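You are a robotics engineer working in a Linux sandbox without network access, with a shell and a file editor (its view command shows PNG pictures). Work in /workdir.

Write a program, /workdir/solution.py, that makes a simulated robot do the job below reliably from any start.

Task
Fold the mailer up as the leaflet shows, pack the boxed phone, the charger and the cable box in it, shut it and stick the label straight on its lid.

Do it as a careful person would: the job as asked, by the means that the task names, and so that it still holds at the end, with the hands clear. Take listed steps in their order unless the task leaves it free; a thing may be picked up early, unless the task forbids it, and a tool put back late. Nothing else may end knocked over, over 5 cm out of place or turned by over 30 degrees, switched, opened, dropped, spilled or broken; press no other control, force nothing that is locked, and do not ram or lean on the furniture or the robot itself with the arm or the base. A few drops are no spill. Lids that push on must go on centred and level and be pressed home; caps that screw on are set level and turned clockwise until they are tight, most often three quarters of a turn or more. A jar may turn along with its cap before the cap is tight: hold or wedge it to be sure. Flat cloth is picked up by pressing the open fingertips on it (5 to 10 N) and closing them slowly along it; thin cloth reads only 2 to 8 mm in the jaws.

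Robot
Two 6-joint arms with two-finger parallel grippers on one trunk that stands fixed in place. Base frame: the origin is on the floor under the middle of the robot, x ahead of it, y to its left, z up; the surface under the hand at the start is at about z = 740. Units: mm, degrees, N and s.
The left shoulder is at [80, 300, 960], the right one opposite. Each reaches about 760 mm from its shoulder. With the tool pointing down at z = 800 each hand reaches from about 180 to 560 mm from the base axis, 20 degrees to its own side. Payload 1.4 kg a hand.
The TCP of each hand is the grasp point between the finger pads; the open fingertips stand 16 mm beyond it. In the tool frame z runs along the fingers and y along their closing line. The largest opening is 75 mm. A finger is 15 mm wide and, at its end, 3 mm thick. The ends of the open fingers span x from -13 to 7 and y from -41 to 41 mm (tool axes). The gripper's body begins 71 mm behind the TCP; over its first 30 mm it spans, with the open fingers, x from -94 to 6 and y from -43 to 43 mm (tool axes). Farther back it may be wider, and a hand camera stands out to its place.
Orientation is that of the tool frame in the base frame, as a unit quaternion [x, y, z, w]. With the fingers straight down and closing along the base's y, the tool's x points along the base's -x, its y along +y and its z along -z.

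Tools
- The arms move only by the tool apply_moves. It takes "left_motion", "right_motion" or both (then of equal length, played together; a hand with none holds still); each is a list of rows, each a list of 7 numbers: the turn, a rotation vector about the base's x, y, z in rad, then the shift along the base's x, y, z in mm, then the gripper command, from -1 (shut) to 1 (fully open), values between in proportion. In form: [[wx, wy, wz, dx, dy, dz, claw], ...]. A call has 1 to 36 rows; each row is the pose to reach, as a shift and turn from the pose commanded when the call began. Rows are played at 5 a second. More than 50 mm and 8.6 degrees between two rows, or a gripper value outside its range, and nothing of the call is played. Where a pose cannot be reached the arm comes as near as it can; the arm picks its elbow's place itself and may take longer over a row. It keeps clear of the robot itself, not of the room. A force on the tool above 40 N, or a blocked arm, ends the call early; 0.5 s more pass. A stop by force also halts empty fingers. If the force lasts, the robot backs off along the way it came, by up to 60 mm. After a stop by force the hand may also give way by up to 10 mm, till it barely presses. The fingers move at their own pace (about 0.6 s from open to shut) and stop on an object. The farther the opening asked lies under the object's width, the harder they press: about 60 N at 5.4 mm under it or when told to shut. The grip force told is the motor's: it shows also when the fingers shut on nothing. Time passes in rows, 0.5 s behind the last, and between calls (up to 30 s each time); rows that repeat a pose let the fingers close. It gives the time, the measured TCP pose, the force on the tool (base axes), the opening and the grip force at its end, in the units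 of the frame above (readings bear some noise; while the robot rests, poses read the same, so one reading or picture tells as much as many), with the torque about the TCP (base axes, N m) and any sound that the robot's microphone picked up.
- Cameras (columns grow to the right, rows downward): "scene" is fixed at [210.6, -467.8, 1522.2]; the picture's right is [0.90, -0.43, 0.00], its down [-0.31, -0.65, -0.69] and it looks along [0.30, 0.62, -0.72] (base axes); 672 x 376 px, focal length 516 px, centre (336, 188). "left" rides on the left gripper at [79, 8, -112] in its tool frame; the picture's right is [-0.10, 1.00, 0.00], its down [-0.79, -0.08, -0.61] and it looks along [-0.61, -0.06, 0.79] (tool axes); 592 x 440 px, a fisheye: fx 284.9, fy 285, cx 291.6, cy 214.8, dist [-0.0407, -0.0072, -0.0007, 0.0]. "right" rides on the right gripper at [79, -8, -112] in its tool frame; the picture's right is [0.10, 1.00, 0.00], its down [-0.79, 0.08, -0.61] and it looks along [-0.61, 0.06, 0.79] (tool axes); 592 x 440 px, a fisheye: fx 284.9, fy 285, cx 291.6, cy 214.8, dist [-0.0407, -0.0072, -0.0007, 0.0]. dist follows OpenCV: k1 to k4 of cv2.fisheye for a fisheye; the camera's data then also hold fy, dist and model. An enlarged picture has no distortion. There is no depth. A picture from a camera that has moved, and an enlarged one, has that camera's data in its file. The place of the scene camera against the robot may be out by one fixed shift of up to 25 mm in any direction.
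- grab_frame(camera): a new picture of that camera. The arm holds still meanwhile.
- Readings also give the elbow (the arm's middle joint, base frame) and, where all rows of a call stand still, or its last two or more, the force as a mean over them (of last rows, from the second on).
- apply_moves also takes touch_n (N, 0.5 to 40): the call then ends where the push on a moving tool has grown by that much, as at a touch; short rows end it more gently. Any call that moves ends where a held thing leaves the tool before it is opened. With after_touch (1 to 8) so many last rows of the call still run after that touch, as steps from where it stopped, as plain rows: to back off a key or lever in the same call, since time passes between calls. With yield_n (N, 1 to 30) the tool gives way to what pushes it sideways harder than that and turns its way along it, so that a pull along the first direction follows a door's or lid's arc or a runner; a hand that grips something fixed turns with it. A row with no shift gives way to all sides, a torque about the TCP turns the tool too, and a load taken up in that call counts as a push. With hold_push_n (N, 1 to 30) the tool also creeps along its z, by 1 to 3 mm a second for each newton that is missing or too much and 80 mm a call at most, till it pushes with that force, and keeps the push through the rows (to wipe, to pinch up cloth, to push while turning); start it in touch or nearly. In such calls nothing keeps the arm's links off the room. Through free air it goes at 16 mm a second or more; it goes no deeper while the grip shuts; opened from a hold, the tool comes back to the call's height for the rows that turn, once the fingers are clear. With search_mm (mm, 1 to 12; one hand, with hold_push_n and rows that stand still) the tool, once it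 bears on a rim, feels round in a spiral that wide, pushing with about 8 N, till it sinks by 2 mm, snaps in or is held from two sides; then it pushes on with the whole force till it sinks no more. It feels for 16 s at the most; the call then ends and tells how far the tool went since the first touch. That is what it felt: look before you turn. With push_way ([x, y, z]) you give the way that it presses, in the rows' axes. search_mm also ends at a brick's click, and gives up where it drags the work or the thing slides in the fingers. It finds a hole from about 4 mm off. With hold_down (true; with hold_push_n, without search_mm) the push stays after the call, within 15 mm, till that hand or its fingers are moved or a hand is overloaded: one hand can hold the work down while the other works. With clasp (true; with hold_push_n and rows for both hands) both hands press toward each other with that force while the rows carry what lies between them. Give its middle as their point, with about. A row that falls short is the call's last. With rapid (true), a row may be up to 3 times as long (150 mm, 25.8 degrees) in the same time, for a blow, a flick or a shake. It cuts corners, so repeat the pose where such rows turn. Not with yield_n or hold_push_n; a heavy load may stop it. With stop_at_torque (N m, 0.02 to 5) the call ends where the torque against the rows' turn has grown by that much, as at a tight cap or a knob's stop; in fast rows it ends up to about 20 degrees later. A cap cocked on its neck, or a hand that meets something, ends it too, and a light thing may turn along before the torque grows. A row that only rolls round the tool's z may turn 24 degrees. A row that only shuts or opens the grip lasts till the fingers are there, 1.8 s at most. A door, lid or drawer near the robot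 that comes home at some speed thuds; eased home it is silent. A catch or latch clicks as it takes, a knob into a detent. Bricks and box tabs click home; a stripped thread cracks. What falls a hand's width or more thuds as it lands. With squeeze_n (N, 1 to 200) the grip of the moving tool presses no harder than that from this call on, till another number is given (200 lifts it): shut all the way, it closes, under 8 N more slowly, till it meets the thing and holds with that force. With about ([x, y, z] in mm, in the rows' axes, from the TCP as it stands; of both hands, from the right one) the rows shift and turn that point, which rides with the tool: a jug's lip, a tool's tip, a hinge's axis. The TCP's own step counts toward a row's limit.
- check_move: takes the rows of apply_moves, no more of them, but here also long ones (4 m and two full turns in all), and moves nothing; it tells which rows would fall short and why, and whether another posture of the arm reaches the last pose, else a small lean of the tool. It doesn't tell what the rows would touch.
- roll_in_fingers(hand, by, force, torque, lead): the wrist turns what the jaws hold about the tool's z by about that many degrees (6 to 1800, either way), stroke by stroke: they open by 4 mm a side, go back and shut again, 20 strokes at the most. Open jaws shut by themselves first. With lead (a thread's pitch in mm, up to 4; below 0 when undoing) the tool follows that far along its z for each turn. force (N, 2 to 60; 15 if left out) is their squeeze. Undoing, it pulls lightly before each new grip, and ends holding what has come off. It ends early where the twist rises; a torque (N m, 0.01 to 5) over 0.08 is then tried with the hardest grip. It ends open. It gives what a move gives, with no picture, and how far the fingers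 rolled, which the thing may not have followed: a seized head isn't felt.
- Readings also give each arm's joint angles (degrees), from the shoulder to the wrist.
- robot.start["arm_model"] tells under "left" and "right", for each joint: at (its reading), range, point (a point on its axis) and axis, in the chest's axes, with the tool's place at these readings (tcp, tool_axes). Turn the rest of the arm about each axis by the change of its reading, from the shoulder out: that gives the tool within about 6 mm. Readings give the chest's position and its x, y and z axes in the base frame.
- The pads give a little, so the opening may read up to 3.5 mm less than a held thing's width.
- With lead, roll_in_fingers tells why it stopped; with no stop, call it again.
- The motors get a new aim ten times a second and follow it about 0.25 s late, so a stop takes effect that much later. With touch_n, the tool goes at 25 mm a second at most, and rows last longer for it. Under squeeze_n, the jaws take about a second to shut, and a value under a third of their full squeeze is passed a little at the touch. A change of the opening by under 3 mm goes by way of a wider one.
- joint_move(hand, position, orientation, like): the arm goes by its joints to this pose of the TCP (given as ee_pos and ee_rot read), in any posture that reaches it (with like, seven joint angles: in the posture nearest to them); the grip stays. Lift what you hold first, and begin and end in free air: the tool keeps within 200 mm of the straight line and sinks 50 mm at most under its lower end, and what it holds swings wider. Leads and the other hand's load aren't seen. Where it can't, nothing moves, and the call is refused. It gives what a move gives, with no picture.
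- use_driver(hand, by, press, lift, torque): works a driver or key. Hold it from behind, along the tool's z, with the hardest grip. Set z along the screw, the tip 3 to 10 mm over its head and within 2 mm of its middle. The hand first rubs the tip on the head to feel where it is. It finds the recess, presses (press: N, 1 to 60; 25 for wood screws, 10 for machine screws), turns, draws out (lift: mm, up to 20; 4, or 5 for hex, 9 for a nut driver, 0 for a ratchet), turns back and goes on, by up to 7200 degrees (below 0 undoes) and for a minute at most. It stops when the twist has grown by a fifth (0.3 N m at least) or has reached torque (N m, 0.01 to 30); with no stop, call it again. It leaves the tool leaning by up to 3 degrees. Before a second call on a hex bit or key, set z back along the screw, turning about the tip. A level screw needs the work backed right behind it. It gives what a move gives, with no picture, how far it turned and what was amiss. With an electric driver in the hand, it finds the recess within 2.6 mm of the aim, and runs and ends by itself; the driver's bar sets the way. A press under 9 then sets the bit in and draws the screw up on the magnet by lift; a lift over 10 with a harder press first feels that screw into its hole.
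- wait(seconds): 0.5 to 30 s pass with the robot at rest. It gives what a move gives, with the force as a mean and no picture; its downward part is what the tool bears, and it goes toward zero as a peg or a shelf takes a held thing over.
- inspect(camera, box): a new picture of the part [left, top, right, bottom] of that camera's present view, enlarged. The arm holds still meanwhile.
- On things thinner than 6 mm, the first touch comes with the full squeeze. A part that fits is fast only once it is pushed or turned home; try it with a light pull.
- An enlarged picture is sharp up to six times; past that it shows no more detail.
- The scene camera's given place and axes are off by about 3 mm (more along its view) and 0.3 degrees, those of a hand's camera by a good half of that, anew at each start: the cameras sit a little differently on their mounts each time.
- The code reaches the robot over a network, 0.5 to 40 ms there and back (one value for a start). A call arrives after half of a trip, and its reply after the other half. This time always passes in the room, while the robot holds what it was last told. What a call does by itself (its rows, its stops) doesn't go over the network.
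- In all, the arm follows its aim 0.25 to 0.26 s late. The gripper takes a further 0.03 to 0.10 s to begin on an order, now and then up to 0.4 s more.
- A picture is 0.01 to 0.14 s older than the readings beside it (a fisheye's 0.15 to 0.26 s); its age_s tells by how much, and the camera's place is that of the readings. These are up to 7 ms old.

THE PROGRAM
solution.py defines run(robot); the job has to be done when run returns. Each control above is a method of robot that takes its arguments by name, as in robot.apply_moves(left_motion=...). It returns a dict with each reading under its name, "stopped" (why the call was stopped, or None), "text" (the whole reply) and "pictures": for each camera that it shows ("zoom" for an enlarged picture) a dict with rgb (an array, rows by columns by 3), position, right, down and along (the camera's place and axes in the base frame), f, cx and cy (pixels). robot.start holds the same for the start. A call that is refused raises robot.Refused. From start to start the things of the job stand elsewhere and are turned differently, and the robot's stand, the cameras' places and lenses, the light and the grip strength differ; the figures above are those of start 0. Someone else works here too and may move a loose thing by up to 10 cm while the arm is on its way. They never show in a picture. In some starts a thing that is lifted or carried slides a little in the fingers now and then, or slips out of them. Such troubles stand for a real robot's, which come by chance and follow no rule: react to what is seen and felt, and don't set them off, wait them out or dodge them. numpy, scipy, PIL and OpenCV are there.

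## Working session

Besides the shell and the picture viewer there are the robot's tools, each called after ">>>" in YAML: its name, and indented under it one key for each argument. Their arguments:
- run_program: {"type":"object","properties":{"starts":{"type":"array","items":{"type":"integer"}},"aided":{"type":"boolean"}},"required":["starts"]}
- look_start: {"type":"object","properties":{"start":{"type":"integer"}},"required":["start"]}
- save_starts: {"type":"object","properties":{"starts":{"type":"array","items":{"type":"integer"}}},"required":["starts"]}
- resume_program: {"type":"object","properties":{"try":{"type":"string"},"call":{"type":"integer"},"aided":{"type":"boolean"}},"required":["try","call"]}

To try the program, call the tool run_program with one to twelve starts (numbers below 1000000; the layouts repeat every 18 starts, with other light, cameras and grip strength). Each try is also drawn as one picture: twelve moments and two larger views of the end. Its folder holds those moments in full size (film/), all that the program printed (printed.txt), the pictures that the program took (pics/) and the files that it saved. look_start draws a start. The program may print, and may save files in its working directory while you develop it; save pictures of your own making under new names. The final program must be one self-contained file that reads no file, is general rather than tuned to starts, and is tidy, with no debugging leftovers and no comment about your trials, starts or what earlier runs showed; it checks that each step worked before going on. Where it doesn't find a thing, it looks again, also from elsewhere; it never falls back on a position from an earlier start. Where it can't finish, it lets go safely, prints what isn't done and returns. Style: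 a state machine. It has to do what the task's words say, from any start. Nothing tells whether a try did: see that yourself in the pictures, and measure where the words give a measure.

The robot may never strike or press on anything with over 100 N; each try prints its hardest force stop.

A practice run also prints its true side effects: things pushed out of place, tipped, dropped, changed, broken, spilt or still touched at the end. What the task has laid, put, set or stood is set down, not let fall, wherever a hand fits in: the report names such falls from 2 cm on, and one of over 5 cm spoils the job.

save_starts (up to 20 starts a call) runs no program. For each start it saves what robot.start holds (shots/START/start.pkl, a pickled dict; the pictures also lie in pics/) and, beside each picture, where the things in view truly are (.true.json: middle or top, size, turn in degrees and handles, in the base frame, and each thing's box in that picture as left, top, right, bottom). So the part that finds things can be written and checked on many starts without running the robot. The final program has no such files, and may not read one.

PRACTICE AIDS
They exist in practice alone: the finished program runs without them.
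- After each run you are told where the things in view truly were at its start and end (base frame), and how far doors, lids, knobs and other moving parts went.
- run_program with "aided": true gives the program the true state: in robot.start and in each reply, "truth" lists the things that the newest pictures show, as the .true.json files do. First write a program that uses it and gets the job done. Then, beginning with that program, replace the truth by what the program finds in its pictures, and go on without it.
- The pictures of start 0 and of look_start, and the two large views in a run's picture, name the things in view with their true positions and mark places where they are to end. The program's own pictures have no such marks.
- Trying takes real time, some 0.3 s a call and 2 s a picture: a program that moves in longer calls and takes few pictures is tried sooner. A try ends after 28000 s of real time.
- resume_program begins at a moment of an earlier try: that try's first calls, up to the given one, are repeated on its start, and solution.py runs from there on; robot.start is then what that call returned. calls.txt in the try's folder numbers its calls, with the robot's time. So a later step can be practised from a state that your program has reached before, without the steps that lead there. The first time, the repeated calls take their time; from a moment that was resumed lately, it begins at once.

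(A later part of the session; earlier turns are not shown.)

```bash
cd /workdir; cat src/g_fold.py
```

```text
# ---------------------------------------------------------------- handgrips

def leaning(first, a, second, b):
    """Direction from fingertips to wrist, a and b degrees off the upright toward two level directions."""
    return unit(UP + first * np.tan(np.radians(a)) + second * np.tan(np.radians(b)))


def on_toe(p, R, y=0.0):
    """Tool pose that puts the lower corner of a finger's end at p; y is that finger's place on the closing line."""
    return tip_at(p + UP * 1.7 * abs(R[2, 1]) * (y == 0), R, vec(1 - 5.5 * np.clip(R[2, 0] / 0.15, -1, 1), y, 16))


def shifted(stop, by, grip=None):
    """The stop without its press, moved by a vector, or by so many millimetres back along the fingers."""
    shift = by if np.ndim(by) else -by * stop.T[:3, 2]
    return Stop(pose(stop.T[:3, 3] + shift, stop.T[:3, :3]), stop.grip if grip is None else grip, shape=stop.shape, touch=stop.touch)


def sunk(stop, press):
    """The stop a little under the surface that it lies on, so that the joints' friction is taken up downward."""
    return Stop(pose(stop.T[:3, 3] - 3 * UP, stop.T[:3, :3]), stop.grip, press, torque=stop.torque)


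def crease_rest(fold):
    """The angle that a crease springs back to once it has been held at a fold for some seconds."""
    return max(0.63 * (fold - 11), 0)


def crease_fold(rest):
    return rest / 0.63 + 11


def crease_moment(name, rest, angle):
    """What it takes, in N mm, to bend a crease from its rest: it is soft up to its former fold, and yields from there."""
    poly, panel = PANELS[name]["poly"], PANELS[name]
    at_crease = poly[np.abs((poly - panel["hinge"][:2]) @ panel["out"][:2]) < 0.5]
    strength = 1.15 if name.startswith(("top", "inner")) else 1.9
    return strength * np.ptp(at_crease @ panel["axis"][:2]) * np.clip((angle - rest) / max(crease_fold(rest) - rest, 17), 0, 1)


def hinge_line(frames, name):
    """A point on a crease, and the direction about which it folds."""
    return apply(frames[name], PANELS[name]["hinge"]), frames[name][:3, :3] @ PANELS[name]["axis"]


class Way:
    """A rated way for one hand. build() gives its stops for the mailer's newest known place."""

    def __init__(self, hand, build, stops, posture, cost):
        self.hand, self.build, self.stops, self.posture, self.cost = hand, build, stops, posture, cost
        self.told = self.held = None


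class Hands:
    """Plans ways for the hands, and lets one of them hold the mailer down while the other works."""

    HOLD_FORCE = 18.0

    def __init__(self, rig):
        self.rig, self.world = rig, rig.world
        self.holding = self.holding_press = None

    def tip(self, hand):
        return apply(self.world.tool(hand), TIP)

    def best_way(self, build, bounds, hands=HANDS, beside=None, count=60):
        """The best way, of either hand and either roll, that build(flip, *x) -> (cost, stops) gives within bounds.
        beside(way) tells what it costs to take it together with a way of the other hand."""
        found, clouds = [], {}
        for hand, flip in itertools.product(hands, (1, -1)):
            def cost(x, hand=hand, flip=flip):
                own, stops = build(flip, *x)
                rated, posture = self.rig.rate(hand, stops, clouds)
                way = Way(hand, lambda: build(flip, *x)[1], stops, posture, own + rated)
                return way.cost + (beside(way) if beside else 0), way
            found.append(search(cost, bounds, self.rig.rng, count, min([cost for cost, _ in found], default=np.inf)))
        return min(found, key=lambda item: item[0])[1]

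    def crowding(self, work, hold):
        """Cost of a way of work taken while the other hand stays at the end of its way."""
        if max(work.cost, hold.cost) >= PROHIBITIVE:
            return 2 * PROHIBITIVE
        work.told = work.told or self.rig.commanded(work.hand, work.stops)
        hold.held = hold.held or (Posture(self.rig.arms[hold.hand], hold.posture.q[-1], 0), self.rig.commanded(hold.hand, hold.stops[-1:]))
        cost = shortfall(work.posture.from_arm(hold.held[0]), 4, 20) + shortfall(work.told.from_arm(hold.held[1]), 12, 35)
        if hold.stops[-1].touch != ("base",):
            return cost
        M = inverse(self.world.mailer)
        at, force = apply(M, [apply(stop.T, TIP) for stop in work.stops]), np.array([M[:3, :3] @ stop.press for stop in work.stops])
        foot, down = apply(M, apply(hold.stops[-1].T, TIP)), self.HOLD_FORCE - force[:, 2]
        moment = cross(at - foot, force)
        pressure = foot[:2] + moment[:, [1, 0]] * (1, -1) / down[:, None]
        return cost + shortfall((96, 57) - np.abs(pressure), -8, 15) + shortfall(32 - np.abs(moment[:, 2]) / down, -8, 20)

    def hold_way(self, work):
        """The best way to press shut fingers on the base while the other hand takes a way of work."""
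        shapes = list({tuple(stop.shape.items()): stop.shape for stop in work.stops}.values())

        def build(flip, u, v, a, b, roll):
            M = self.world.mailer
            T = on_toe(apply(M, (u, v, HALF_CARD)), axes(-leaning(M[:3, 0], a, M[:3, 1], b), flip * polar(roll)))
            down = [Stop(T, press=-self.HOLD_FORCE * UP, shape=shape, touch=("base",)) for shape in shapes]
            return (a * a + b * b) / 2500, [shifted(shifted(down[0], 8 * UP), 70)] + down
        return self.best_way(build, [(-80, 80), (-45, 45), (-48, 48), (-40, 40), (-90, 90)], [OTHER[work.hand]],
                             lambda way: self.crowding(work, way), 120)

    def two_handed(self, build, bounds, hands=HANDS):
        """The best pair of a way of work and a way to hold the mailer down meanwhile."""
        pairs = []
        for work in sorted((self.best_way(build, bounds, [hand]) for hand in hands), key=lambda way: way.cost):
            for _ in range(3):
                if work.cost >= min([PROHIBITIVE] + [pair[0] - 2 for pair in pairs]):
                    break
                hold = self.hold_way(work)
                pairs.append((work.cost + hold.cost + self.crowding(work, hold), work, hold))
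                if pairs[-1][0] > work.cost + 5:
                    work = self.best_way(build, bounds, [work.hand], lambda way: self.crowding(way, hold))
                    pairs.append((work.cost + hold.cost + self.crowding(work, hold), work, hold))
                if pairs[-1][0] < 12:
                    return min(pairs, key=lambda pair: pair[0])
        return min(pairs, key=lambda pair: pair[0], default=(PROHIBITIVE, None, None))

    def land(self, hand, stop, settle=False):
        """Set the fingertips down gently at a stop, then take up its press."""
        self.rig.go(hand, [shifted(stop, 5.5 * UP)], 45)
        if settle:
            self.rig.settle(hand, 1.2, 3)
        self.rig.go(hand, [shifted(stop, -3 * UP), sunk(stop, stop.press)], 10)

    def hold(self, way):
        above, down = way.build()[:2]
        self.release()
        self.rig.travel(way.hand, [above, down])
        self.rig.go(way.hand, [shifted(down, 16 * UP)], 100)
        self.land(way.hand, down)
        self.grasped(way.hand)

    def grasped(self, hand):
        """From now on this hand holds the mailer, with the press that it has."""
        self.holding, self.holding_press = hand, self.rig.here(hand).press
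        self.rig.busy.add(hand)

    def release(self):
        if self.holding:
            down = self.rig.here(self.holding)
            self.rig.go(self.holding, [shifted(down, 0), shifted(down, 8 * UP), shifted(shifted(down, 8 * UP), 70)], 90)
        self.rig.busy.discard(self.holding)
        self.holding = None

    def braced(self, hand, stops, speed):
        """Take the working hand through its stops; the holding hand pushes back against its sideways press."""
        rows = {hand: self.rig.densify(hand, stops, speed)}
        if self.holding:
            down = self.rig.here(self.holding)
            rows[self.holding] = [Stop(down.T, 0, self.holding_press - (0.75, 0.75, 0) * row.press) for row in rows[hand]]
        self.rig.follow(rows)

    def drive(self, hand, stops, speed=50.0, share=0.75):
        """Take the working hand through its stops one at a time; the press follows the resistance that it meets.
        Returns the share of the planned press that the last stop took."""
        for stop in stops:
            self.braced(hand, [Stop(stop.T, stop.grip, stop.press * share)], speed)
            if np.linalg.norm(stop.press) > 1.5:
                share = np.clip(0.3 * share + 0.7 * (self.rig.felt(hand) @ stop.press) / (stop.press @ stop.press), 0.2, 1.8)
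        return share

    def pause(self, seconds):
        self.rig.take(self.rig.robot.wait(seconds=seconds))


class Folder(Hands):
    """The handgrips that fold the mailer's panels."""

    def prise_way(self, name, places, length, slack, tilt):
        """A way to raise a panel that lies on the table with one open gripper: one fingertip stands behind the crease,
        the other squeezes against a cut edge, length from it, and the hand tilts. places are ranges along the crease."""
        world, panel = self.world, PANELS[name]

        def build(flip, side, f, lean):
            frames, rest = world.frames(), max(world.angles[name], 0)
            F, (low, high) = frames[panel["parent"]], places[min(int(side), len(places) - 1)]
            out, axis = F[:3, :3] @ panel["out"], F[:3, :3] @ panel["axis"]
            reach = length * polar(rest)[0] + HALF_CARD * polar(rest)[1]
            behind = min(10.0, 75 - slack - reach)
            span = behind + reach
            foot = apply(F, panel["hinge"] + np.abs(panel["axis"]) * (low + (high - low) * f) - behind * panel["out"]) + HALF_CARD * UP
            touch = tuple(NAMES[k] for k in panel["carries"]) + (panel["parent"], "base", "outerL", "outerR")

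            def stop(angle, width, grip, down, moment):
                R = turn(axis * (angle - 2.5)) @ axes(-leaning(axis, lean, out, 0), flip * out)
                T = on_toe(foot, R, -flip * (width / 2 + 1))
                torque = cross(foot - apply(T, TIP), -down * UP) + axis * moment
                return Stop(T, grip, -down * UP, {name: rest + angle * span / reach}, touch, torque)
            landing = stop(0, span + slack, span + slack, 18, -250)
            tilted = [stop(a, span, span, 24, 1.2 * crease_moment(name, rest, rest + 1.15 * a)) for a in np.linspace(0, tilt, 5)]
            return (lean / 14) ** 2, [shifted(landing, 22 * UP), landing] + tilted
        return self.best_way(build, [(0, len(places)), (0, 1), (-25, 25)], count=30)

    def prise(self, way, least, squeeze, seconds):
        """The fingers close to the opening least at the most, so that the standing one cannot slide over the crease.
        Where they meet no edge, they land again a little farther in."""
        rig, hand = self.rig, way.hand
        stops = way.build()
        inward = unit((stops[-1].T[:3, 3] - stops[2].T[:3, 3]) * (1, 1, 0))
        for step in (0, 5, 10):
            landing, *tilted = [Stop(shifted(stop, step * inward).T, stop.grip, stop.press, torque=stop.torque) for stop in stops[1:]]
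            tilted = [Stop(stop.T, least, stop.press, torque=stop.torque) for stop in tilted]
            self.land(hand, landing, settle=True)
            rig.follow({hand: [Stop(rig.here(hand).T, least, landing.press, torque=landing.torque)]}, 6, squeeze_n=squeeze)
            if rig.arms[hand].squeeze > 3:
                break
            rig.go(hand, [shifted(landing, 6 * UP, least)], 40)
        rig.go(hand, tilted, 22)
        self.pause(seconds)
        rig.go(hand, tilted[-2:1:-1], 40)
        rig.follow({hand: [shifted(tilted[2], 0, landing.grip)]}, 3, squeeze_n=200)
        rig.go(hand, [shifted(tilted[2], 25, landing.grip)], 70)

    def push_plan(self, name, on, edge, last, overlap, flex=None, first=None):
        """What folds the crease name to the angle last with shut fingers, which reach behind an edge of the panel on.
        flex gives the angles by which the creases between the two give way meanwhile. With first, the panel will have
        been laid on the fingers at that angle."""
        world, ends = self.world, (vec(*edge[0], 0), vec(*edge[1], 0))
        across = cross(UP, unit(ends[1] - ends[0]))
        across *= np.sign((PANELS[on]["poly"].mean(0) - edge[0]) @ across[:2])

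        def build(flip, f, a, b, roll):
            rest = world.angles[name]
            angles = np.linspace(first or rest, last, int((last - rest) / 20) + 2)
            moments = np.array([crease_moment(name, rest, angle) for angle in angles])
            shapes = [{name: angle, **{k: world.angles[k] + give * moment / moments[-1] for k, give in (flex or {}).items()}}
                      for angle, moment in zip(angles, moments)]
            F = np.array([world.frames(**shape)[on] for shape in shapes])
            at, inward, normal = F[:, :3, :3] @ (ends[0] + (ends[1] - ends[0]) * f) + F[:, :3, 3], F[:, :3, :3] @ across, F[:, :3, 2]
            ahead = unit((inward[0] + normal[0]) * (1, 1, 0))
            R = axes(-leaning(-ahead, a, cross(UP, ahead), b), flip * yaw_turn(roll) @ ahead)
            facing, deep = normal @ R[:, 2], inward @ R[:, 2]
            along = units(R[:, 2] - np.maximum(facing, 0)[:, None] * (normal - inward))
            contact = units(normal * np.where(facing < 0, deep, 1)[:, None] - inward * np.minimum(facing, 0)[:, None])
            riding = np.clip((0.95 - (contact * normal).sum(1)) / 0.3, 0, 1)
            room = np.clip((at[:, 2] - world.table - 5) / np.maximum(-along[:, 2], 0.01), 1.0, overlap)
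            p = at + along * (room + (room[0] - room) * riding)[:, None]
            p, shift = self.bearing(F, on, p, R, -contact)
            way = units(contact + normal * 0.8 + inward * 0.4 * (1 - riding)[:, None])
            centre, axis = hinge_line(world.frames(), name)
            force = way * (moments / np.maximum(cross(p - centre, way) @ axis, 20))[:, None]
            stops = [Stop(tip_at(tip, R), 0, press, shape, (on,)) for tip, press, shape in zip(p, force, shapes)]
            ready = shifted(stops[0], -10 * unit(contact[0] * (1, 1, 0.3)))
            cost = ((shift / 10) ** 2).mean()
            if first:
                return cost + shortfall(contact[0, 2], 0.7, 0.85), [shifted(stops[0], 50), shifted(stops[0], 0)] + stops
            cost += shortfall((along * inward).sum(1), 0.3, 0.7) + shortfall((contact * normal).sum(1), 0.2, 0.6)
            return cost + shortfall(p[:, 2] - world.table, 2, 4), [shifted(ready, 35), ready] + stops
        return build, [(0, 1), (-55, 62), (-55, 55), (-90, 90)]

    @staticmethod
    def bearing(F, name, p, R, away):
        """Fingertip places, moved from p along away, at which the gripper just touches a panel; how far they moved."""
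        P = (CARD_POINTS[name] @ F[:, :3, :3].transpose(0, 2, 1) + (F[:, :3, 3] - p)[:, None]) @ R + TIP
        step, shift = (away @ R)[:, None], np.full(len(p), 50.0)
        for _ in range(5):
            shift = np.maximum(shift - gripper_distance(P - step * shift[:, None, None], 0).min(1) + HALF_CARD, 3)
        return p + away * shift[:, None], shift

    def push(self, way, name, seconds):
        rig, hand = self.rig, way.hand
        above, ready, *stops = way.build()
        rig.go(hand, [ready, shifted(stops[0], 0)], 60)
        self.drive(hand, stops[1:] + stops[-1:])
        self.pause(seconds)
        rest = max(crease_rest(stops[-1].shape[name]), self.world.angles[name])
        back = [stop for stop in stops[-2::-1] if stop.shape[name] > rest - 32]
        self.braced(hand, [shifted(stop, 0) for stop in back] + [shifted(back[-1], 45)], 90)
        self.world.expect(name, rest, 8)

    def lever_way(self, work):
        """A way to press the raised front wall flat, which levers the rest of the blank off the table."""
        def build(flip, u, a, b, roll):
            M = self.world.mailer
            R = axes(-leaning(M[:3, 0], a, M[:3, 1], b), flip * polar(roll))
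            down = Stop(on_toe(apply(M, (u, -98, HALF_CARD)), R), press=-5 * UP, shape={"front": 0}, touch=("front",))
            above = Stop(on_toe(apply(self.world.frames()["front"], (u, -100, HALF_CARD)) + 12 * UP, R), touch=("front",))
            return (a * a + b * b) / 2500 + (u / 60) ** 2, [above, down]
        waiting = Way(work.hand, None, work.stops[:2], Posture(self.rig.arms[work.hand], work.posture.q[:2], 0), 0)
        return self.best_way(build, [(-75, 75), (-40, 40), (-20, 20), (-90, 90)], [OTHER[work.hand]],
                             lambda way: self.crowding(waiting, way))

    def on_lid(self, flip, u, lean, **shape):
        """The tool's pose when it reaches over the tuck flap and pinches the lid."""
        F = self.world.frames(**shape)["lid"]
        return F @ tip_at(vec(u, 221, 0), axes((np.tan(np.radians(lean)), -1, 0), flip * UP))

    def crimp_plan(self, last):
        """What folds the half raised back wall to the angle last: the hand draws the lid upright, pinches it from above
        and pushes it down, so that the wall folds under it and the lid is left leaning back, out of the way."""
        world = self.world

        def build(flip, u, lean):
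            def stop(back, lid, down, grip=0):
                shape = {"back": back, "lid": lid}
                T, (hinge, axis) = self.on_lid(flip, u, lean, **shape), hinge_line(world.frames(**shape), "lid")
                force = -down * (UP + 0.2 * world.mailer[:3, 1])
                arm = hinge - apply(T, TIP)
                torque = axis * np.clip(18 * lid, -320, 320) + cross(arm - axis * (arm @ axis), force)
                return Stop(T, grip, force, shape, ("lid", "flap"), torque * (down > 0))

            def fork(grip, behind, below, **shape):
                edge = apply(world.frames(**shape)["flap"], (u, 280, 0))
                T = tip_at(edge - world.mailer[:3, 1] * behind + R[:, 2] * below, R)
                return Stop(T, grip, shape=shape, touch=("lid", "flap"))
            R = stop(90, 0, 0).T[:3, :3]
            upright = max(world.angles["back"], 85)
            stops = [stop(*step) for step in ((94, 4, 6), (105, 0, 11), (118, -12, 13), ((118 + last) / 2, -30, 14), (last, -48, 12.5))]
            rest = {"back": crease_rest(last), "lid": -crease_rest(48)}
            taking = [fork(75, 20, -18), fork(75, 20, 35), stop(upright, 90 - upright, 0, 24)]
            leaving = [stop(92, -2, 0), fork(75, 20, 35, **rest), fork(75, 20, -18, **rest)]
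            return (u / 50) ** 2 + (lean / 25) ** 2, taking + stops + leaving
        return build, [(-55, 55), (-35, 35)]

    def crimp(self, way, seconds):
        rig, hand = self.rig, way.hand
        above, fork, taken, *stops, upright, loose, clear = way.build()
        rig.go(hand, [fork, taken], 90)
        rig.follow({hand: [shifted(taken, 0, 0)]}, 5, squeeze_n=35)
        rig.go(hand, stops, 45)
        rig.settle(hand, 2.0, 2)
        self.pause(seconds)
        rig.go(hand, [shifted(stops[-3], 0), upright], 60)
        rig.go(hand, [shifted(upright, 0, 24), loose, clear], 110, squeeze_n=200)
        for name, angle in clear.shape.items():
            self.world.expect(name, angle, 8)

    # Raising a side: the fingertip's u and height, how far the hand has turned, the press outward and down, the three creases.
    RAISE = [(236, 4, 0, 0, 0, (0, 0, 10)), (213, 4, 0, -1.2, 0, (0, 5, 10)), (206, 19, 0, -2, -0.8, (2, 10, 15)),
             (197, 28, 0, -2.5, -0.8, (4, 12, 25)), (180, 8, 0, -3, 0, (0, 12, 38)), (164, 3, 0, -5, 0, (0, 12, 48)),
             (160, 17, 0, -4, -2.5, (14, 12, 35)), (149, 36, 0.2, -4.5, -1, (34, 8, 28)), (133, 50, 0.55, -4.5, 0, (54, 8, 25)),
             (114, 56, 0.85, -4, 0.5, (75, 8, 25)), (100, 50, 1, -5, 0, (92, 8, 25)), (85, 62, 1, -3, 18, (92, 85, 30))]
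    # Tucking its inner wall in: the fingertip's u and height, the press outward and down.
    TUCK = [(46, 76, 0, 0), (55, 52, 0, 1), (58, 40, 1, 2.5), (66, 27, 2.5, 2), (77, 19, 3, 1), (86, 18, 5, 0), (87, 18, 8, 0)]

    @staticmethod
    def side_panels(end):
        return tuple(name + end for name in ("outer", "top", "inner", "front ear", "back ear"))

    def raise_plan(self, end):
        """What raises a side whose end is off the table against the ears, and presses its top flat with the finger's heel."""
        s, touch = 1 if end == "R" else -1, self.side_panels(end)

        def build(flip, v, forward, outward, swing, lean, aside):
            M = self.world.mailer
            out, back = s * M[:3, 0], M[:3, 1]
            heel = out * polar(swing)[0] + back * polar(swing)[1]
            fingers = -leaning(heel, lean, cross(UP, heel), aside)
            first, last = (pose((0, 0, 0), R) for R in (axes(-leaning(-back, forward, out, outward), flip * out), axes(fingers, cross(heel, fingers))))
            stops = [Stop(tip_at(apply(M, (s * u, v, height - HALF_CARD)), blend(first, last, turned)[:3, :3]), 0,
                          across * out - down * UP, dict(zip(touch, angles)), touch) for u, height, turned, across, down, angles in self.RAISE]
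            cost = (v / 30) ** 2 + (forward / 22) ** 2 + ((outward - 33) / 9) ** 2 + (swing / 35) ** 2 + ((lean - 28) / 5) ** 2 + (aside / 15) ** 2
            return cost + (gap(first, last)[1] / 120) ** 4, [shifted(stops[0], 35 * UP)] + stops
        return build, [(-30, 25), (-10, 25), (24, 45), (0, 55), (20, 34), (-20, 20)]

    def tuck_plan(self, end):
        """What rolls the inner wall of a side, whose top is held flat, down till its tabs drop into the slots."""
        s, touch = 1 if end == "R" else -1, self.side_panels(end)

        def build(flip, v, forward, inward, roll):
            M = self.world.mailer
            out = s * M[:3, 0]
            R = axes(-leaning(-M[:3, 1], forward, -out, inward), flip * yaw_turn(roll) @ out)
            stops = [Stop(tip_at(apply(M, (s * u, v, height - HALF_CARD)), R), 0, across * out - down * UP,
                          dict(zip(touch, (92, 85, 60))), touch) for u, height, across, down in self.TUCK]
            return (v / 30) ** 2 + ((inward - 28) / 14) ** 2 + (roll / 50) ** 2, [shifted(stops[0], 25)] + stops
        return build, [(-38, 30), (-10, 35), (15, 50), (-50, 50)]

    def side_ways(self, end):
        """The ways to raise a side, to hold the mailer down meanwhile, and to tuck the inner wall in; their cost."""
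        raising = self.best_way(*self.raise_plan(end), count=90)
        for _ in range(3):
            tuck = self.best_way(*self.tuck_plan(end), [OTHER[raising.hand]], lambda way: self.crowding(way, raising))
            if self.crowding(tuck, raising) < 3:
                break
            raising = self.best_way(*self.raise_plan(end), [raising.hand], lambda way: self.crowding(tuck, way), 90)
        hold = self.hold_way(raising)
        cost = raising.cost + tuck.cost + hold.cost + self.crowding(tuck, raising) + self.crowding(raising, hold)
        return cost, raising, hold, tuck

    def raise_side(self, way):
        """The finger pushes the outer wall to its stop, climbs till it has slid over the top, and takes over the holding."""
        rig, hand = self.rig, way.hand
        above, ready, *stops, pressed = way.build()
        rig.go(hand, [ready], 45)
        for stop in stops:
            self.braced(hand, [stop], 45)
        wall, inward, R = self.tip(hand), unit(stops[-1].press), pressed.T[:3, :3]
        wall[2] = apply(stops[-1].T, TIP)[2]
        for rise in np.arange(13, 34, 2.5):
            self.braced(hand, [Stop(tip_at(wall + rise * UP + 8 * inward, R), 0, 3.5 * inward)], 30)
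            if (self.tip(hand) - wall) @ inward > 12:
                break
        self.braced(hand, [Stop(tip_at(self.tip(hand) + 3 * inward - 10 * UP, R), 0, pressed.press)], 15)
        for name, angle in pressed.shape.items():
            self.world.expect(name, angle, 8)
        self.release()
        self.grasped(hand)

    def tuck(self, way):
        rig, hand = self.rig, way.hand
        above, ready, *stops = way.build()
        rig.go(hand, [ready], 80)
        rig.heard = ""
        for stop in stops:
            rig.go(hand, [stop], 40)
            if "click" in rig.heard:
                break
        rig.go(hand, [shifted(stops[-3], 0), shifted(stops[-3], 70)], 80)
        for name in ready.shape:
            self.world.expect(name, 90, 4)
```

```bash
cd /workdir; cat src/e_rig.py; cat dbg.py
```

```text
# ---------------------------------------------------------------- moving and looking

class Trouble(Exception):
    """A step did not go as planned."""


class Stop:
    """A pose on a hand's way, with the opening of its fingers and the force and torque (N mm) at their tip.
    shape gives the hinge angles that will have changed by then, touch the panels and things that it may touch."""

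    def __init__(self, T, grip=0.0, press=(0, 0, 0), shape=None, touch=(), torque=(0, 0, 0)):
        self.T, self.grip, self.shape, self.touch = T, grip, shape or {}, touch
        self.press, self.torque = vec(*press), vec(*torque)

    @property
    def load(self):
        """What the press and the torque do, in N m, over a radian of turn and a degree's worth of shift."""
        return np.concatenate([self.torque, np.degrees(self.press)]) / 1000


def tip_at(p, R, tip=TIP):
    """Tool pose with orientation R that puts the tool point tip at p."""
    return pose(p - R @ tip, R)


class Rig:
    """Moves the hands to true poses, making up for the joints' offsets and friction, and takes the pictures."""

    def __init__(self, robot):
        self.robot = robot
        self.arms = {hand: Arm(robot.start, hand) for hand in HANDS}
        self.world = World(self.arms)
        self.goal = {hand: None for hand in HANDS}
        self.heard = ""
        self.carrying = False
        self.busy = set()                                   # hands that hold or press something
        self.boxes = {"crossbar": CROSSBAR}                 # what stands about: its pose and half size
        self.rng = np.random.default_rng(0)

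    def here(self, hand):
        return self.goal[hand] or Stop(self.world.tool(hand), self.arms[hand].grip)

    def posture(self, hand, stops=None):
        stops = stops or [Stop(self.world.tool(hand), self.arms[hand].opening)]
        return Posture(self.arms[hand], self.arms[hand].solve(np.array([s.T for s in stops])), [s.grip for s in stops])

    def commanded(self, hand, stops):
        """The postures that the robot is told to take for these stops. It keeps these clear of itself, not the true ones."""
        return Posture(self.arms[hand], np.array([self.aim(hand, stop)[1] for stop in stops]), [stop.grip for stop in stops])

    def aim(self, hand, stop):
        """True joint angles at a stop, and their command: less the offsets, plus what the weight and the press take."""
        arm = self.arms[hand]
        q = arm.solve(stop.T)
        torque = stop.load @ arm.jacobian(q, apply(stop.T, TIP)) if stop.load.any() else 0
        return q, q - self.world.offset(hand) + SAG + np.degrees(torque / STIFFNESS)

    def rate(self, hand, stops, clouds):
        """Cost of a way for a hand, by its margins to the joints' limits and to all but the other arm; its posture.
        clouds keeps the mailer's shapes from one call to the next."""
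        posture = self.posture(hand, stops)
        cost = shortfall(self.arms[hand].margin(posture.q - self.world.offset(hand)), 3, 15)
        cost += PROHIBITIVE * (np.abs(np.diff(posture.q, axis=0)) > 100).any()
        if cost >= PROHIBITIVE:
            return cost + 3 * PROHIBITIVE, posture
        cost += shortfall(posture.from_table(self.world.table), 4, 10)
        for name, box in self.boxes.items():
            clear = [name not in stop.touch for stop in stops]
            if any(clear):
                cost += shortfall(posture.from_box(*box)[clear], 6, 25)
        if cost >= PROHIBITIVE:
            return cost + PROHIBITIVE, posture
        gaps = []
        for k, stop in enumerate(stops):
            key = tuple(sorted(stop.shape.items())), tuple(stop.touch)
            if key not in clouds:
                clouds[key] = card_cloud(self.world.frames(**stop.shape), stop.touch)
            gaps.append(posture.from_cloud(clouds[key], slice(k, k + 1)))
        return cost + shortfall(gaps, -3, 10), posture

    def make_room(self, hand, stops):
        """Take the other hand aside if it is in the way of these stops, unless it is at work."""
        other = OTHER[hand]
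        if other not in self.busy and self.posture(hand, stops).from_arm(self.posture(other)).min() < 25:
            self.park(other)

    def park(self, hand):
        self.fly(hand, Stop(pose((320, 290 * SIDE[hand], 930), DOWN), self.arms[hand].grip))

    def travel(self, hand, stops):
        """Take a hand to the first of its stops, with room for all of them."""
        self.make_room(hand, stops)
        self.fly(hand, stops[0])

    def fly(self, hand, stop, speed=260.0):
        """Take a hand through free air to a stop, round whatever is in the way."""
        arm, other = self.arms[hand], self.posture(OTHER[hand])
        told = Posture(self.arms[OTHER[hand]], self.arms[OTHER[hand]].command, other.opening[0])
        cloud, offset = card_cloud(self.world.frames()), self.world.offset(hand)
        start, goal, opening = arm.solve(self.here(hand).T), arm.solve(stop.T), max(stop.grip, arm.grip)
        if np.abs(goal - start).max() < 0.2 and stop.grip == arm.grip:
            return

        def room(q):
            posture = Posture(arm, q, opening)
            gaps = [posture.from_box(*box) for box in self.boxes.values()]
            gaps += [posture.from_arm(other), Posture(arm, q - offset, opening).from_arm(told) - 20]
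            return np.array([*gaps, posture.from_table(self.world.table, True), posture.from_cloud(cloud)]), posture
        at_ends, ends = room(np.array([start, goal]))

        def between(a, b, step):
            P = Posture(arm, np.array([a, (a + b) / 2, b]), opening).points
            length = np.linalg.norm(np.diff(P, axis=0), axis=-1).sum(0).max()
            return np.linspace(a, b, int(max(length / step, np.abs(b - a).max() / 7)) + 2)[1:]

        def free(a, b):
            q = between(a, b, 14)
            for part in (q[1::4], np.delete(q, np.s_[1::4], 0)):
                if len(part):
                    gaps, posture = room(part)
                    away = np.linalg.norm(posture.T[:, None, :3, 3] - ends.T[:, :3, 3], axis=-1)
                    if (gaps < np.minimum((at_ends[:, None] - 2 + 0.15 * away).min(-1), 22)).any():
                        return False
            return True
        low, high = np.maximum(arm.low, (-90, -60, 30, -90, 20, -120)) + offset + 4, np.minimum(arm.high, 160) + offset - 4
        path = find_path(start, goal, free, low, high, self.rng)
        if path is None:
            raise Trouble(f"there is no free way for the {hand} hand")
        q = np.concatenate([between(a, b, speed / 5) for a, b in zip([start] + path, path)])
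        self.follow({hand: [Stop(T, stop.grip) for T in arm.forward(q)]})
        if arm.checks < 4:
            arm.checks += 1
            arm.command = arm.command + (arm.q + SAG + FRICTION * arm.way - arm.command) / arm.checks

    def densify(self, hand, stops, speed):
        """The stops joined by straight lines of the fingertip, in steps of one row."""
        rows, last = [], self.here(hand)
        for stop in stops:
            A, B = last.T @ pose(TIP), stop.T @ pose(TIP)
            distance, angle = gap(A, B)
            needs = distance * 5 / speed, angle / 7, abs(stop.grip - last.grip) / 20, np.linalg.norm(stop.press - last.press) / 2.6
            count = max(1, int(np.ceil(max(needs) - 0.05)))
            for f in np.arange(1, count + 1) / count:
                rows.append(Stop(blend(A, B, f) @ pose(-TIP), last.grip + (stop.grip - last.grip) * f,
                                 last.press + (stop.press - last.press) * f, torque=last.torque + (stop.torque - last.torque) * f))
            last = stop
        return rows

    def commands(self, hand, rows):
        """Joint commands for the rows: ahead of the wanted angles by the friction, and by what the press takes."""
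        arm, offset = self.arms[hand], self.world.offset(hand)
        way, q, out = arm.way.copy(), self.world.true_joints(hand, arm.q, arm.way), []
        if self.goal[hand] is not None and self.goal[hand].load.any():
            q = arm.solve(self.goal[hand].T)
        turned_at = q.copy()
        for row in rows:
            q, command = self.aim(hand, row)
            if arm.margin(q - offset) < -2:
                raise Trouble(f"the {hand} arm cannot reach {row.T[:3, 3].round()}")
            moving = np.abs(q - turned_at) > 0.12
            way = np.where(moving, np.sign(q - turned_at), way)
            turned_at = np.where(moving, q, turned_at)
            out.append((np.clip(command + (FRICTION + LASH) * way, arm.low + 0.3, arm.high - 0.3), row.grip, way))
        return out

    def move(self, speed=150.0, hold=1, **stops):
        """Take each hand named through its stops, at speed mm a second."""
        self.follow({hand: self.densify(hand, way, speed) for hand, way in stops.items()}, hold)

    def go(self, hand, stops, speed=100.0, hold=1, **options):
        self.follow({hand: self.densify(hand, stops, speed)}, hold, **options)

    def follow(self, rows, hold=1, **options):
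        plans = {hand: self.commands(hand, rows[hand]) for hand in rows}
        for hand in rows:
            self.goal[hand] = rows[hand][-1]
        self.play(plans, hold, **options)

    def felt(self, hand):
        """The force with which the fingertip presses, from how far the joints trail their command."""
        arm = self.arms[hand]
        give = np.degrees(np.degrees(arm.jacobian(arm.q, apply(arm.reading, TIP))[3:].T) / 1000 / STIFFNESS[:, None])
        doubt = vec(0.15, 0.35, 0.35, 0.25, 0.2, 0.2)
        return np.linalg.lstsq(give / doubt[:, None], (arm.command - arm.q - SAG - FRICTION * arm.way) / doubt, rcond=None)[0]

    def settle(self, hand, tolerance=1.2, tries=4):
        """Creep, joint by joint, until the fingertip is where the last move aimed it. Returns how far off it stays."""
        arm, goal = self.arms[hand], self.goal[hand].T
        for attempt in range(tries + 1):
            now = self.world.tool(hand)
            error = np.concatenate([turn_of(goal[:3, :3] @ now[:3, :3].T), apply(goal, TIP) - apply(now, TIP)])
            if np.linalg.norm(error[3:]) < tolerance or attempt == tries:
                return np.linalg.norm(error[3:])
            weights = vec(0.5, 0.5, 0.5, 1, 1, 1)
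            J = arm.jacobian(arm.q, apply(now, TIP)) * weights[:, None]
            best = None
            for flips in itertools.product((1, -1), repeat=6):
                way = np.where(arm.way == 0, 1, arm.way) * flips
                step, miss = nnls(np.vstack([J * way, 0.3 * np.eye(6)]), np.concatenate([error * weights, np.zeros(6)]))
                cost = miss + 0.5 * FRICTION @ (np.array(flips) < 0)
                if best is None or cost < best[0]:
                    best = cost, step * way
            step = np.where(np.abs(best[1]) > 0.02, best[1], 0)
            way = np.where(step == 0, arm.way, np.sign(step))
            command = np.where(way == arm.way, arm.command, arm.q + SAG + FRICTION * way) + step
            self.play({hand: [(command, arm.grip, way)]}, 1)

    def play(self, plans, hold=1, **options):
        """Send joint commands (angles, opening, way of each joint) as rows of poses, split where a row is too long."""
        length = max(map(len, plans.values())) + hold
        plans = {hand: plan + plan[-1:] * (length - len(plan)) for hand, plan in plans.items()}
        last = {hand: self.arms[hand].command for hand in plans}
        rows = []
        for k in range(length):
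            count = 1
            for hand, plan in plans.items():
                distance, angle = gap(self.arms[hand].forward(last[hand]), self.arms[hand].forward(plan[k][0]))
                count = max(count, int(max(distance / 47, angle / 8.1)) + 1)
            for f in np.arange(1, count + 1) / count:
                rows.append({hand: (last[hand] + (plan[k][0] - last[hand]) * f, *plan[k][1:]) for hand, plan in plans.items()})
            last = {hand: plan[k][0] for hand, plan in plans.items()}
        for first in range(0, len(rows), 36):
            self.send(rows[first:first + 36], options)

    def send(self, rows, options):
        motions = {}
        for hand in rows[0]:
            arm = self.arms[hand]
            start = arm.forward(arm.command)
            motions[hand + "_motion"] = []
            for row in rows:
                T = arm.forward(row[hand][0])
                step = [*np.radians(turn_of(T[:3, :3] @ start[:3, :3].T)), *(T[:3, 3] - start[:3, 3])]
                motions[hand + "_motion"].append([float(x) for x in (*step, np.clip(row[hand][1] / 37.5 - 1, -1, 1))])
        reply = self.robot.apply_moves(**motions, **options)
        self.take(reply)
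        short, goals = "out of reach" in reply["text"], dict(self.goal)
        for hand, (command, grip, way) in rows[-1].items():
            arm = self.arms[hand]
            arm.command, arm.grip, arm.way = command, grip, way
            if reply["stopped"] or short:
                arm.command, arm.checks, self.goal[hand] = arm.q + (not reply["stopped"]) * (SAG + FRICTION * way), 0, None
        if "left the tool" in (reply["stopped"] or "") and not self.carrying:
            left = rows[min(int(re.search(r"row (\d+)", reply["stopped"])[1]), len(rows)) - 1:]
            self.goal = goals
            self.play({hand: [row[hand] for row in left] for hand in rows[0]}, 0, **options)
        elif reply["stopped"] or short:
            raise Trouble(f"the move was stopped: {reply['stopped'] or 'out of reach'}")

    def take(self, reply):
        for hand, arm in self.arms.items():
            before = arm.q
            arm.read(reply)
            if np.abs(arm.q - before).max() > 0.25:
                self.world.drift(hand, np.linalg.norm(arm.q - before))
        self.heard += " ".join(line for line in reply["text"].splitlines() if "sound" in line or "heard" in line)

    def view(self, camera, pic=None):
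        """A picture of a camera, with the places of both grippers and arms as that camera's own data have them."""
        pic = pic or self.robot.grab_frame(camera=camera)["pictures"][camera]
        world = self.world
        if camera == "scene":
            D = inverse(twist(world.x[World.SCENE], pic["position"]))
        else:
            D = self.arms[camera].reading @ inverse(world.tool(camera))
        hands = [(D @ world.tool(hand), self.arms[hand].opening) for hand in HANDS]
        balls = [(apply(D, centre), radius) for hand in HANDS if hand != camera
                 for centre, radius in zip(self.posture(hand).balls[0], BALL_SIZE)]
        if camera == "scene":
            return View(camera, pic, hands, balls)
        arm = self.arms[camera]
        view = View(camera, pic, hands, balls, arm.q.copy(), arm.way.copy())
        if arm.opening < 0.4 and camera not in self.busy and len(world.tip_marks[camera]) < 9:
            world.tip_marks[camera] += [mark for mark in [view.tip_mark(arm.reading)] if mark is not None]
        return view

    def close_up(self, centre, radius):
        """An enlarged picture of the scene camera round a point."""
        pic = self.robot.start["pictures"]["scene"]
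        height, width = pic["rgb"].shape[:2]
        half = min(pic["f"] * radius / np.linalg.norm(centre - pic["position"]), height / 2) * vec(width / height, 1)
        middle = np.clip(project(centre, pic)[0], half, vec(width, height) - half)
        reply = self.robot.inspect(camera="scene", box=[int(x) for x in (*(middle - half), *(middle + half))])
        return self.view("scene", reply["pictures"]["zoom"])
from core import *
import core, pickle, json, os, glob, time
np.set_printoptions(precision=1,suppress=True,linewidth=170)
TN={'front wall':'front','back wall':'back','lid':'lid','tuck flap':'flap'}
for n,e in (('right','R'),('left','L')):
    TN.update({f'{n} front ear':'front ear'+e,f'{n} back ear':'back ear'+e,f'{n} lid wing':'wing'+e,f'{n} outer wall':'outer'+e,f'{n} wall top':'top'+e,f'{n} inner wall':'inner'+e})
def draw(pic,frames,scale=1):
    im=cv2.resize(pic['rgb'][...,::-1],None,fx=scale,fy=scale,interpolation=cv2.INTER_CUBIC)
    _,Q,X,kind=visible_edges(frames,pic['position'])
    for p,k in zip(project(Q,pic),kind):
        if np.abs(p).max()<2000: cv2.circle(im,(int((p[0]+.5)*scale*4-2),int((p[1]+.5)*scale*4-2)),3,[(0,0,255),(0,255,0),(255,0,0)][k],-1,cv2.LINE_AA,2)
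    return im
class Spy:
    """wraps robot: keeps the newest truth, counts calls"""
    def __init__(s,robot,n=0,start=None):
        s.r=robot; s.start=start or robot.start; s.Refused=robot.Refused; s.truth={}; s.fresh={}; s.n=n; s.note(robot.start); s.last=robot.start
    def note(s,r):
        t=r.get('truth')
        if t is None: return
        if isinstance(t,dict): t=t['things']
        s.fresh={x['name']:x for x in t}; s.truth.update(s.fresh)
    def __getattr__(s,k):
        f=getattr(s.r,k)
        def g(**kw):
            r=f(**kw); s.n+=1; s.note(r)
            if 'clock' in r: s.last=r
            if r.get('stopped'): print('STOPPED',s.n,r['stopped'])
            ex=[l for l in r['text'].splitlines() if not l.startswith(('left_','right_','left joints','right joints','chest','clock','taken','stops so far','stopped in')) and 'times; it has' not in l]
            if ex and k in('apply_moves','wait'): print('TEXT',s.n,ex)
            return r
        return g
    def angles(s,fresh=True): return {TN[n[7:]]:round(t['now']) for n,t in (s.fresh if fresh else s.truth).items() if n[7:] in TN}
    def mailer(s):
        m=s.truth['mailer']; return [int(x) for x in (*m['centre'],m['yaw'],m['tilt'])]
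def tip(rig,h): return apply(inverse(rig.world.mailer),apply(rig.world.tool(h),TIP))
def lean(az,tilt,roll=0): return yaw_turn(az)@turn([0,-tilt,0])@yaw_turn(roll)@DOWN
def short(A): return ' '.join(f"{k.replace('front ear','fe').replace('back ear','be')}={v:.0f}" for k,v in A.items() if abs(v)>1.5)
SKIP=('shapes','send','line','log','robot','rig','world','arms','eyes','folder','holding_way')
def parts(job): return {'job':job,'rig':job.rig,'world':job.rig.world,**job.rig.arms,**{k:v for k,v in vars(job).items() if k in('eyes','folder','packer')}}
def checkpoint(job,tag=''):
    r=job.rig.robot; os.makedirs('/workdir/ck',exist_ok=True)
    rep=job.rig.robot.wait(seconds=0.5); job.rig.take(rep)
    def ok(v):
        try: pickle.dumps(v); return True
        except Exception: return False
    st={n:{k:v for k,v in vars(o).items() if k not in SKIP and ok(v)} for n,o in parts(job).items()}
    key=np.array([rep['clock'],*rep['left_ee_pos'],*rep['right_ee_pos']])
    start={k:v for k,v in r.start.items() if k!='pictures'}; start['pictures']={c:{**p,'rgb':p['rgb'] if c=='scene' else None} for c,p in r.start['pictures'].items()}
    pickle.dump((st,r.n,r.truth,start),open('/workdir/ck/'+'_'.join(f'{x:.2f}' for x in key)+'.pkl','wb')); print(f'== CK {tag} call {r.n} t={rep["clock"]:.0f} cpu={time.process_time():.0f}')
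def restore(robot,path=None):
    s=robot.start
    if path is None:
        if s['clock']<0.01: return Job(Spy(robot)),False
        key=np.array([s['clock'],*s['left_ee_pos'],*s['right_ee_pos']])
        fs=glob.glob('/workdir/ck/*.pkl'); d=[np.abs(np.array([float(x) for x in os.path.basename(f)[:-4].split('_')])-key).sum() for f in fs]
        path=fs[int(np.argmin(d))]
        if min(d)>2: print('restore mismatch',min(d))
    st,n,truth,start=pickle.load(open(path,'rb'))
    spy=Spy(robot,n,start); spy.truth={**truth,**spy.truth}; job=Job(spy)
    for name,o in parts(job).items(): vars(o).update(st.get(name,{}))
    return job,True
def truth_boxes(rig,T=None):
    T=T or rig.robot.truth
    for n,k in (('boxed phone','phone'),('charger','charger'),('cable box','cable')):
        t=T[n]; rig.boxes[k]=pose(t['centre'],yaw_turn(t['yaw'])),vec(*t['size'])/2
    t=T['label']; L=pose([*t['centre'][:2],740+40],yaw_turn(t['yaw']))
    rig.boxes['feeder']=L@pose((0,29,0)),vec(60,71,40)
    far=card_cloud(panel_frames(rig.world.mailer,{}))[:,0].max()
    rig.boxes['leaflet']=pose(vec(far+25,0,740),turn([0,-50,0]))@pose((200,0,-10)),vec(200,300,10)
def calibrate(job):
    rig=job.rig; robot=rig.robot; w=rig.world
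    m=robot.truth['mailer']; w.x[30:33]=[m['yaw'],*m['centre'][:2]]
    vs=[rig.view(c,robot.start['pictures'][c]) for c in ('left','right','scene')]
    for v in vs: w.aim(v,8 if v.camera!='scene' else 2)
    v=vs[2]; w.x[27:30]=cross(np.radians(v.rest[:3]),w.mailer[:3,3]-v.raw['position']); v.rest[:]=0
    f,s=w.fit(vs,(12,8,5,3,2,2))
    c=apply(w.mailer,(0,30,0))*[1,1,0]+[10,0,0]
    for tilt,roll,p in ((25,50,(0,120,860)),(20,-40,(-40,110,850)),(30,0,(20,90,840))):
        rig.move(200,**{h:[Stop(pose(c+vec(*p)*[1,SIDE[h],1],lean(-35*SIDE[h],tilt,roll*SIDE[h])),0)] for h in HANDS})
        vs=[rig.view(c) for c in HANDS]
        for v in vs: w.aim(v,3)
        f,s=w.fit(vs)
    print('cal',f.sum(),s.sum(),w.x[30:34],robot.mailer())
    truth_boxes(rig)
NV=[0]
def report(job,tag,views=None,sync=False):
    """take pictures, print truth against the estimate; sync: adopt the truth"""
    rig=job.rig; r=rig.robot; w=rig.world; A={}; vs=[]
    for c in views or ('scene',):
        vs.append(rig.close_up(apply(w.mailer,(0,30,50)),150) if c=='scene' else rig.view(c)); A.update(r.angles())
    print(f'{tag} #{r.n} true: {short(A)} {r.mailer()} L{tip(rig,"left")} R{tip(rig,"right")}')
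    for v in vs: v.maps=v.colour=None
    NV[0]+=1; pickle.dump((w.x.copy(),w.P.copy(),vs,r.angles(False),A,r.mailer(),r.start['arm_model']),open(f'look_{r.n:03d}.pkl','wb'))
    if sync:
        for k,v in A.items(): w.expect(k,v,1)
        m=r.mailer()
        if abs(m[0]-w.x[31])>5 or abs(m[1]-w.x[32])>5 or abs(wrap(m[3]-w.x[30]))>2: print('  mailer moved',w.x[30:33])
    return A
Stop.torque=np.zeros(3)
def logged(job):
    """one line per move into log.txt"""
    rig=job.rig; r=rig.robot; w=rig.world; out=open('log.txt','w',buffering=1)
    def line(hands):
        M=inverse(w.mailer); fr=sys._getframe(2); names=[]
        while fr and fr.f_code.co_name!='run':
            if fr.f_code.co_name not in('send','play','follow','go','move','take'): names.append(fr.f_code.co_name)
            fr=fr.f_back
        s=f'{r.n} t{r.last.get("clock",0):.0f} {"<".join(names[:2])}'
        for h in HANDS:
            a=rig.arms[h]; g=rig.goal[h]
            if h in hands or (g is not None and g.load.any()):
                t=tip(rig,h); e=t-apply(M,apply(g.T,TIP)) if g is not None else vec(0,0,0)
                s+=f' {h[0].upper()}{t} e{e} felt{(M[:3,:3]@rig.felt(h)).round().astype(int)} F{np.linalg.norm(a.force):.0f}'
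                if a.opening>0.3: s+=f' o{a.opening:.1f}/{r.last.get(h+"_gripper_force",0):.0f}'
        out.write(' '.join((s+f' | {short(r.angles())} m{r.mailer()[:2]}{r.mailer()[3:]}').split()).replace('[ ','[')+'\n')
    real=rig.send
    def send(rows,options):
        try: real(rows,options)
        finally: line(rows[0])
    rig.send=send; rig.log=lambda *a:out.write(' '.join(map(str,a))+'\n'); rig.line=lambda:line(())
import sys
_restore=restore
def restore(robot,path=None):
    job,resumed=_restore(robot,path); logged(job); return job,resumed
def snap(w,v,tag):
    if v is not None: cv2.imwrite(f'fit_{tag}.png',draw(w.pic(v),w.frames(),2))
def desc(w,way):
    M=inverse(w.mailer); out=[]
    for T in way.posture.T[[1,-1]]:
        L=M@T; b=-L[:3,2]; out.append(f'tip{apply(L,TIP).round()} az{heading(b):.0f} tilt{np.degrees(np.arccos(b[2])):.0f} x{L[:3,0]}')
    return ' '.join((f'{way.hand} {way.cost:.1f} '+' -> '.join(out)).split())
def refit(job,hand,loose=(2,6)):
    w=job.world; m=job.rig.robot.mailer()
    if np.hypot(m[0]-w.x[31],m[1]-w.x[32])>12: print('  SYNC mailer',m,w.x[30:33]); w.x[30:33]=m[3],m[0],m[1]
    w.loosen(*loose); v=job.rig.view(hand); w.fit([v]); snap(w,v,job.rig.robot.n)
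    if v is not None: job.rig.log('fit',w.x[30:34],short(w.angles),'| true',short(job.rig.robot.angles()))
def do_push(job,name,plans,sec,keep=False,hands=HANDS):
    f=job.folder; rig=job.rig; w=job.world
    c,work,hold=min((f.two_handed(*f.push_plan(name,*p),hands) for p in plans),key=lambda r:r[0])
    print(name,round(c,1),desc(w,work),'\n  hold',desc(w,hold).split('->')[1])
    f.hold(hold); rig.travel(work.hand,work.stops); refit(job,work.hand,(1,3)); f.push(work,name,sec)
    if not keep: f.release()
    return work
def why(job,way):
    rig=job.rig; w=job.world; P=way.posture; a=rig.arms[way.hand]; q=P.q-w.offset(way.hand)
    print('   ',desc(w,way)); print('    margin',a.margin(q).round(),'worst q',q[np.argmin(a.margin(q))].round(),'table',P.from_table(w.table).min().round(),{n:int(P.from_box(*b).min()) for n,b in rig.boxes.items() if P.from_box(*b).min()<25})
    out=[]
    for k,s in enumerate(way.stops):
        g={n:P.from_cloud(apply(w.frames(**s.shape)[n],CARD_POINTS[n]),slice(k,k+1))[0] for n in NAMES if n not in s.touch}; n=min(g,key=g.get); out.append(f'{n}:{g[n]:.0f}')
    print('    card',*out)

def do_roll(job,e):
    f=job.folder; rig=job.rig; w=job.world
    c,up,hold,tuck=f.side_ways(e)
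    print('roll',e,round(c,1),desc(w,up),'\n  hold',desc(w,hold).split('->')[1],'\n  tuck',desc(w,tuck).split('->')[1],f.crowding(tuck,up),f.crowding(up,hold))
    if c>100: why(job,up); why(job,tuck); raise Trouble('no way')
    f.hold(hold); rig.travel(up.hand,up.stops); refit(job,up.hand,(1,3)); f.raise_side(up)
    rig.travel(tuck.hand,tuck.stops); refit(job,tuck.hand,(1,3)); f.tuck(tuck); f.release()
```

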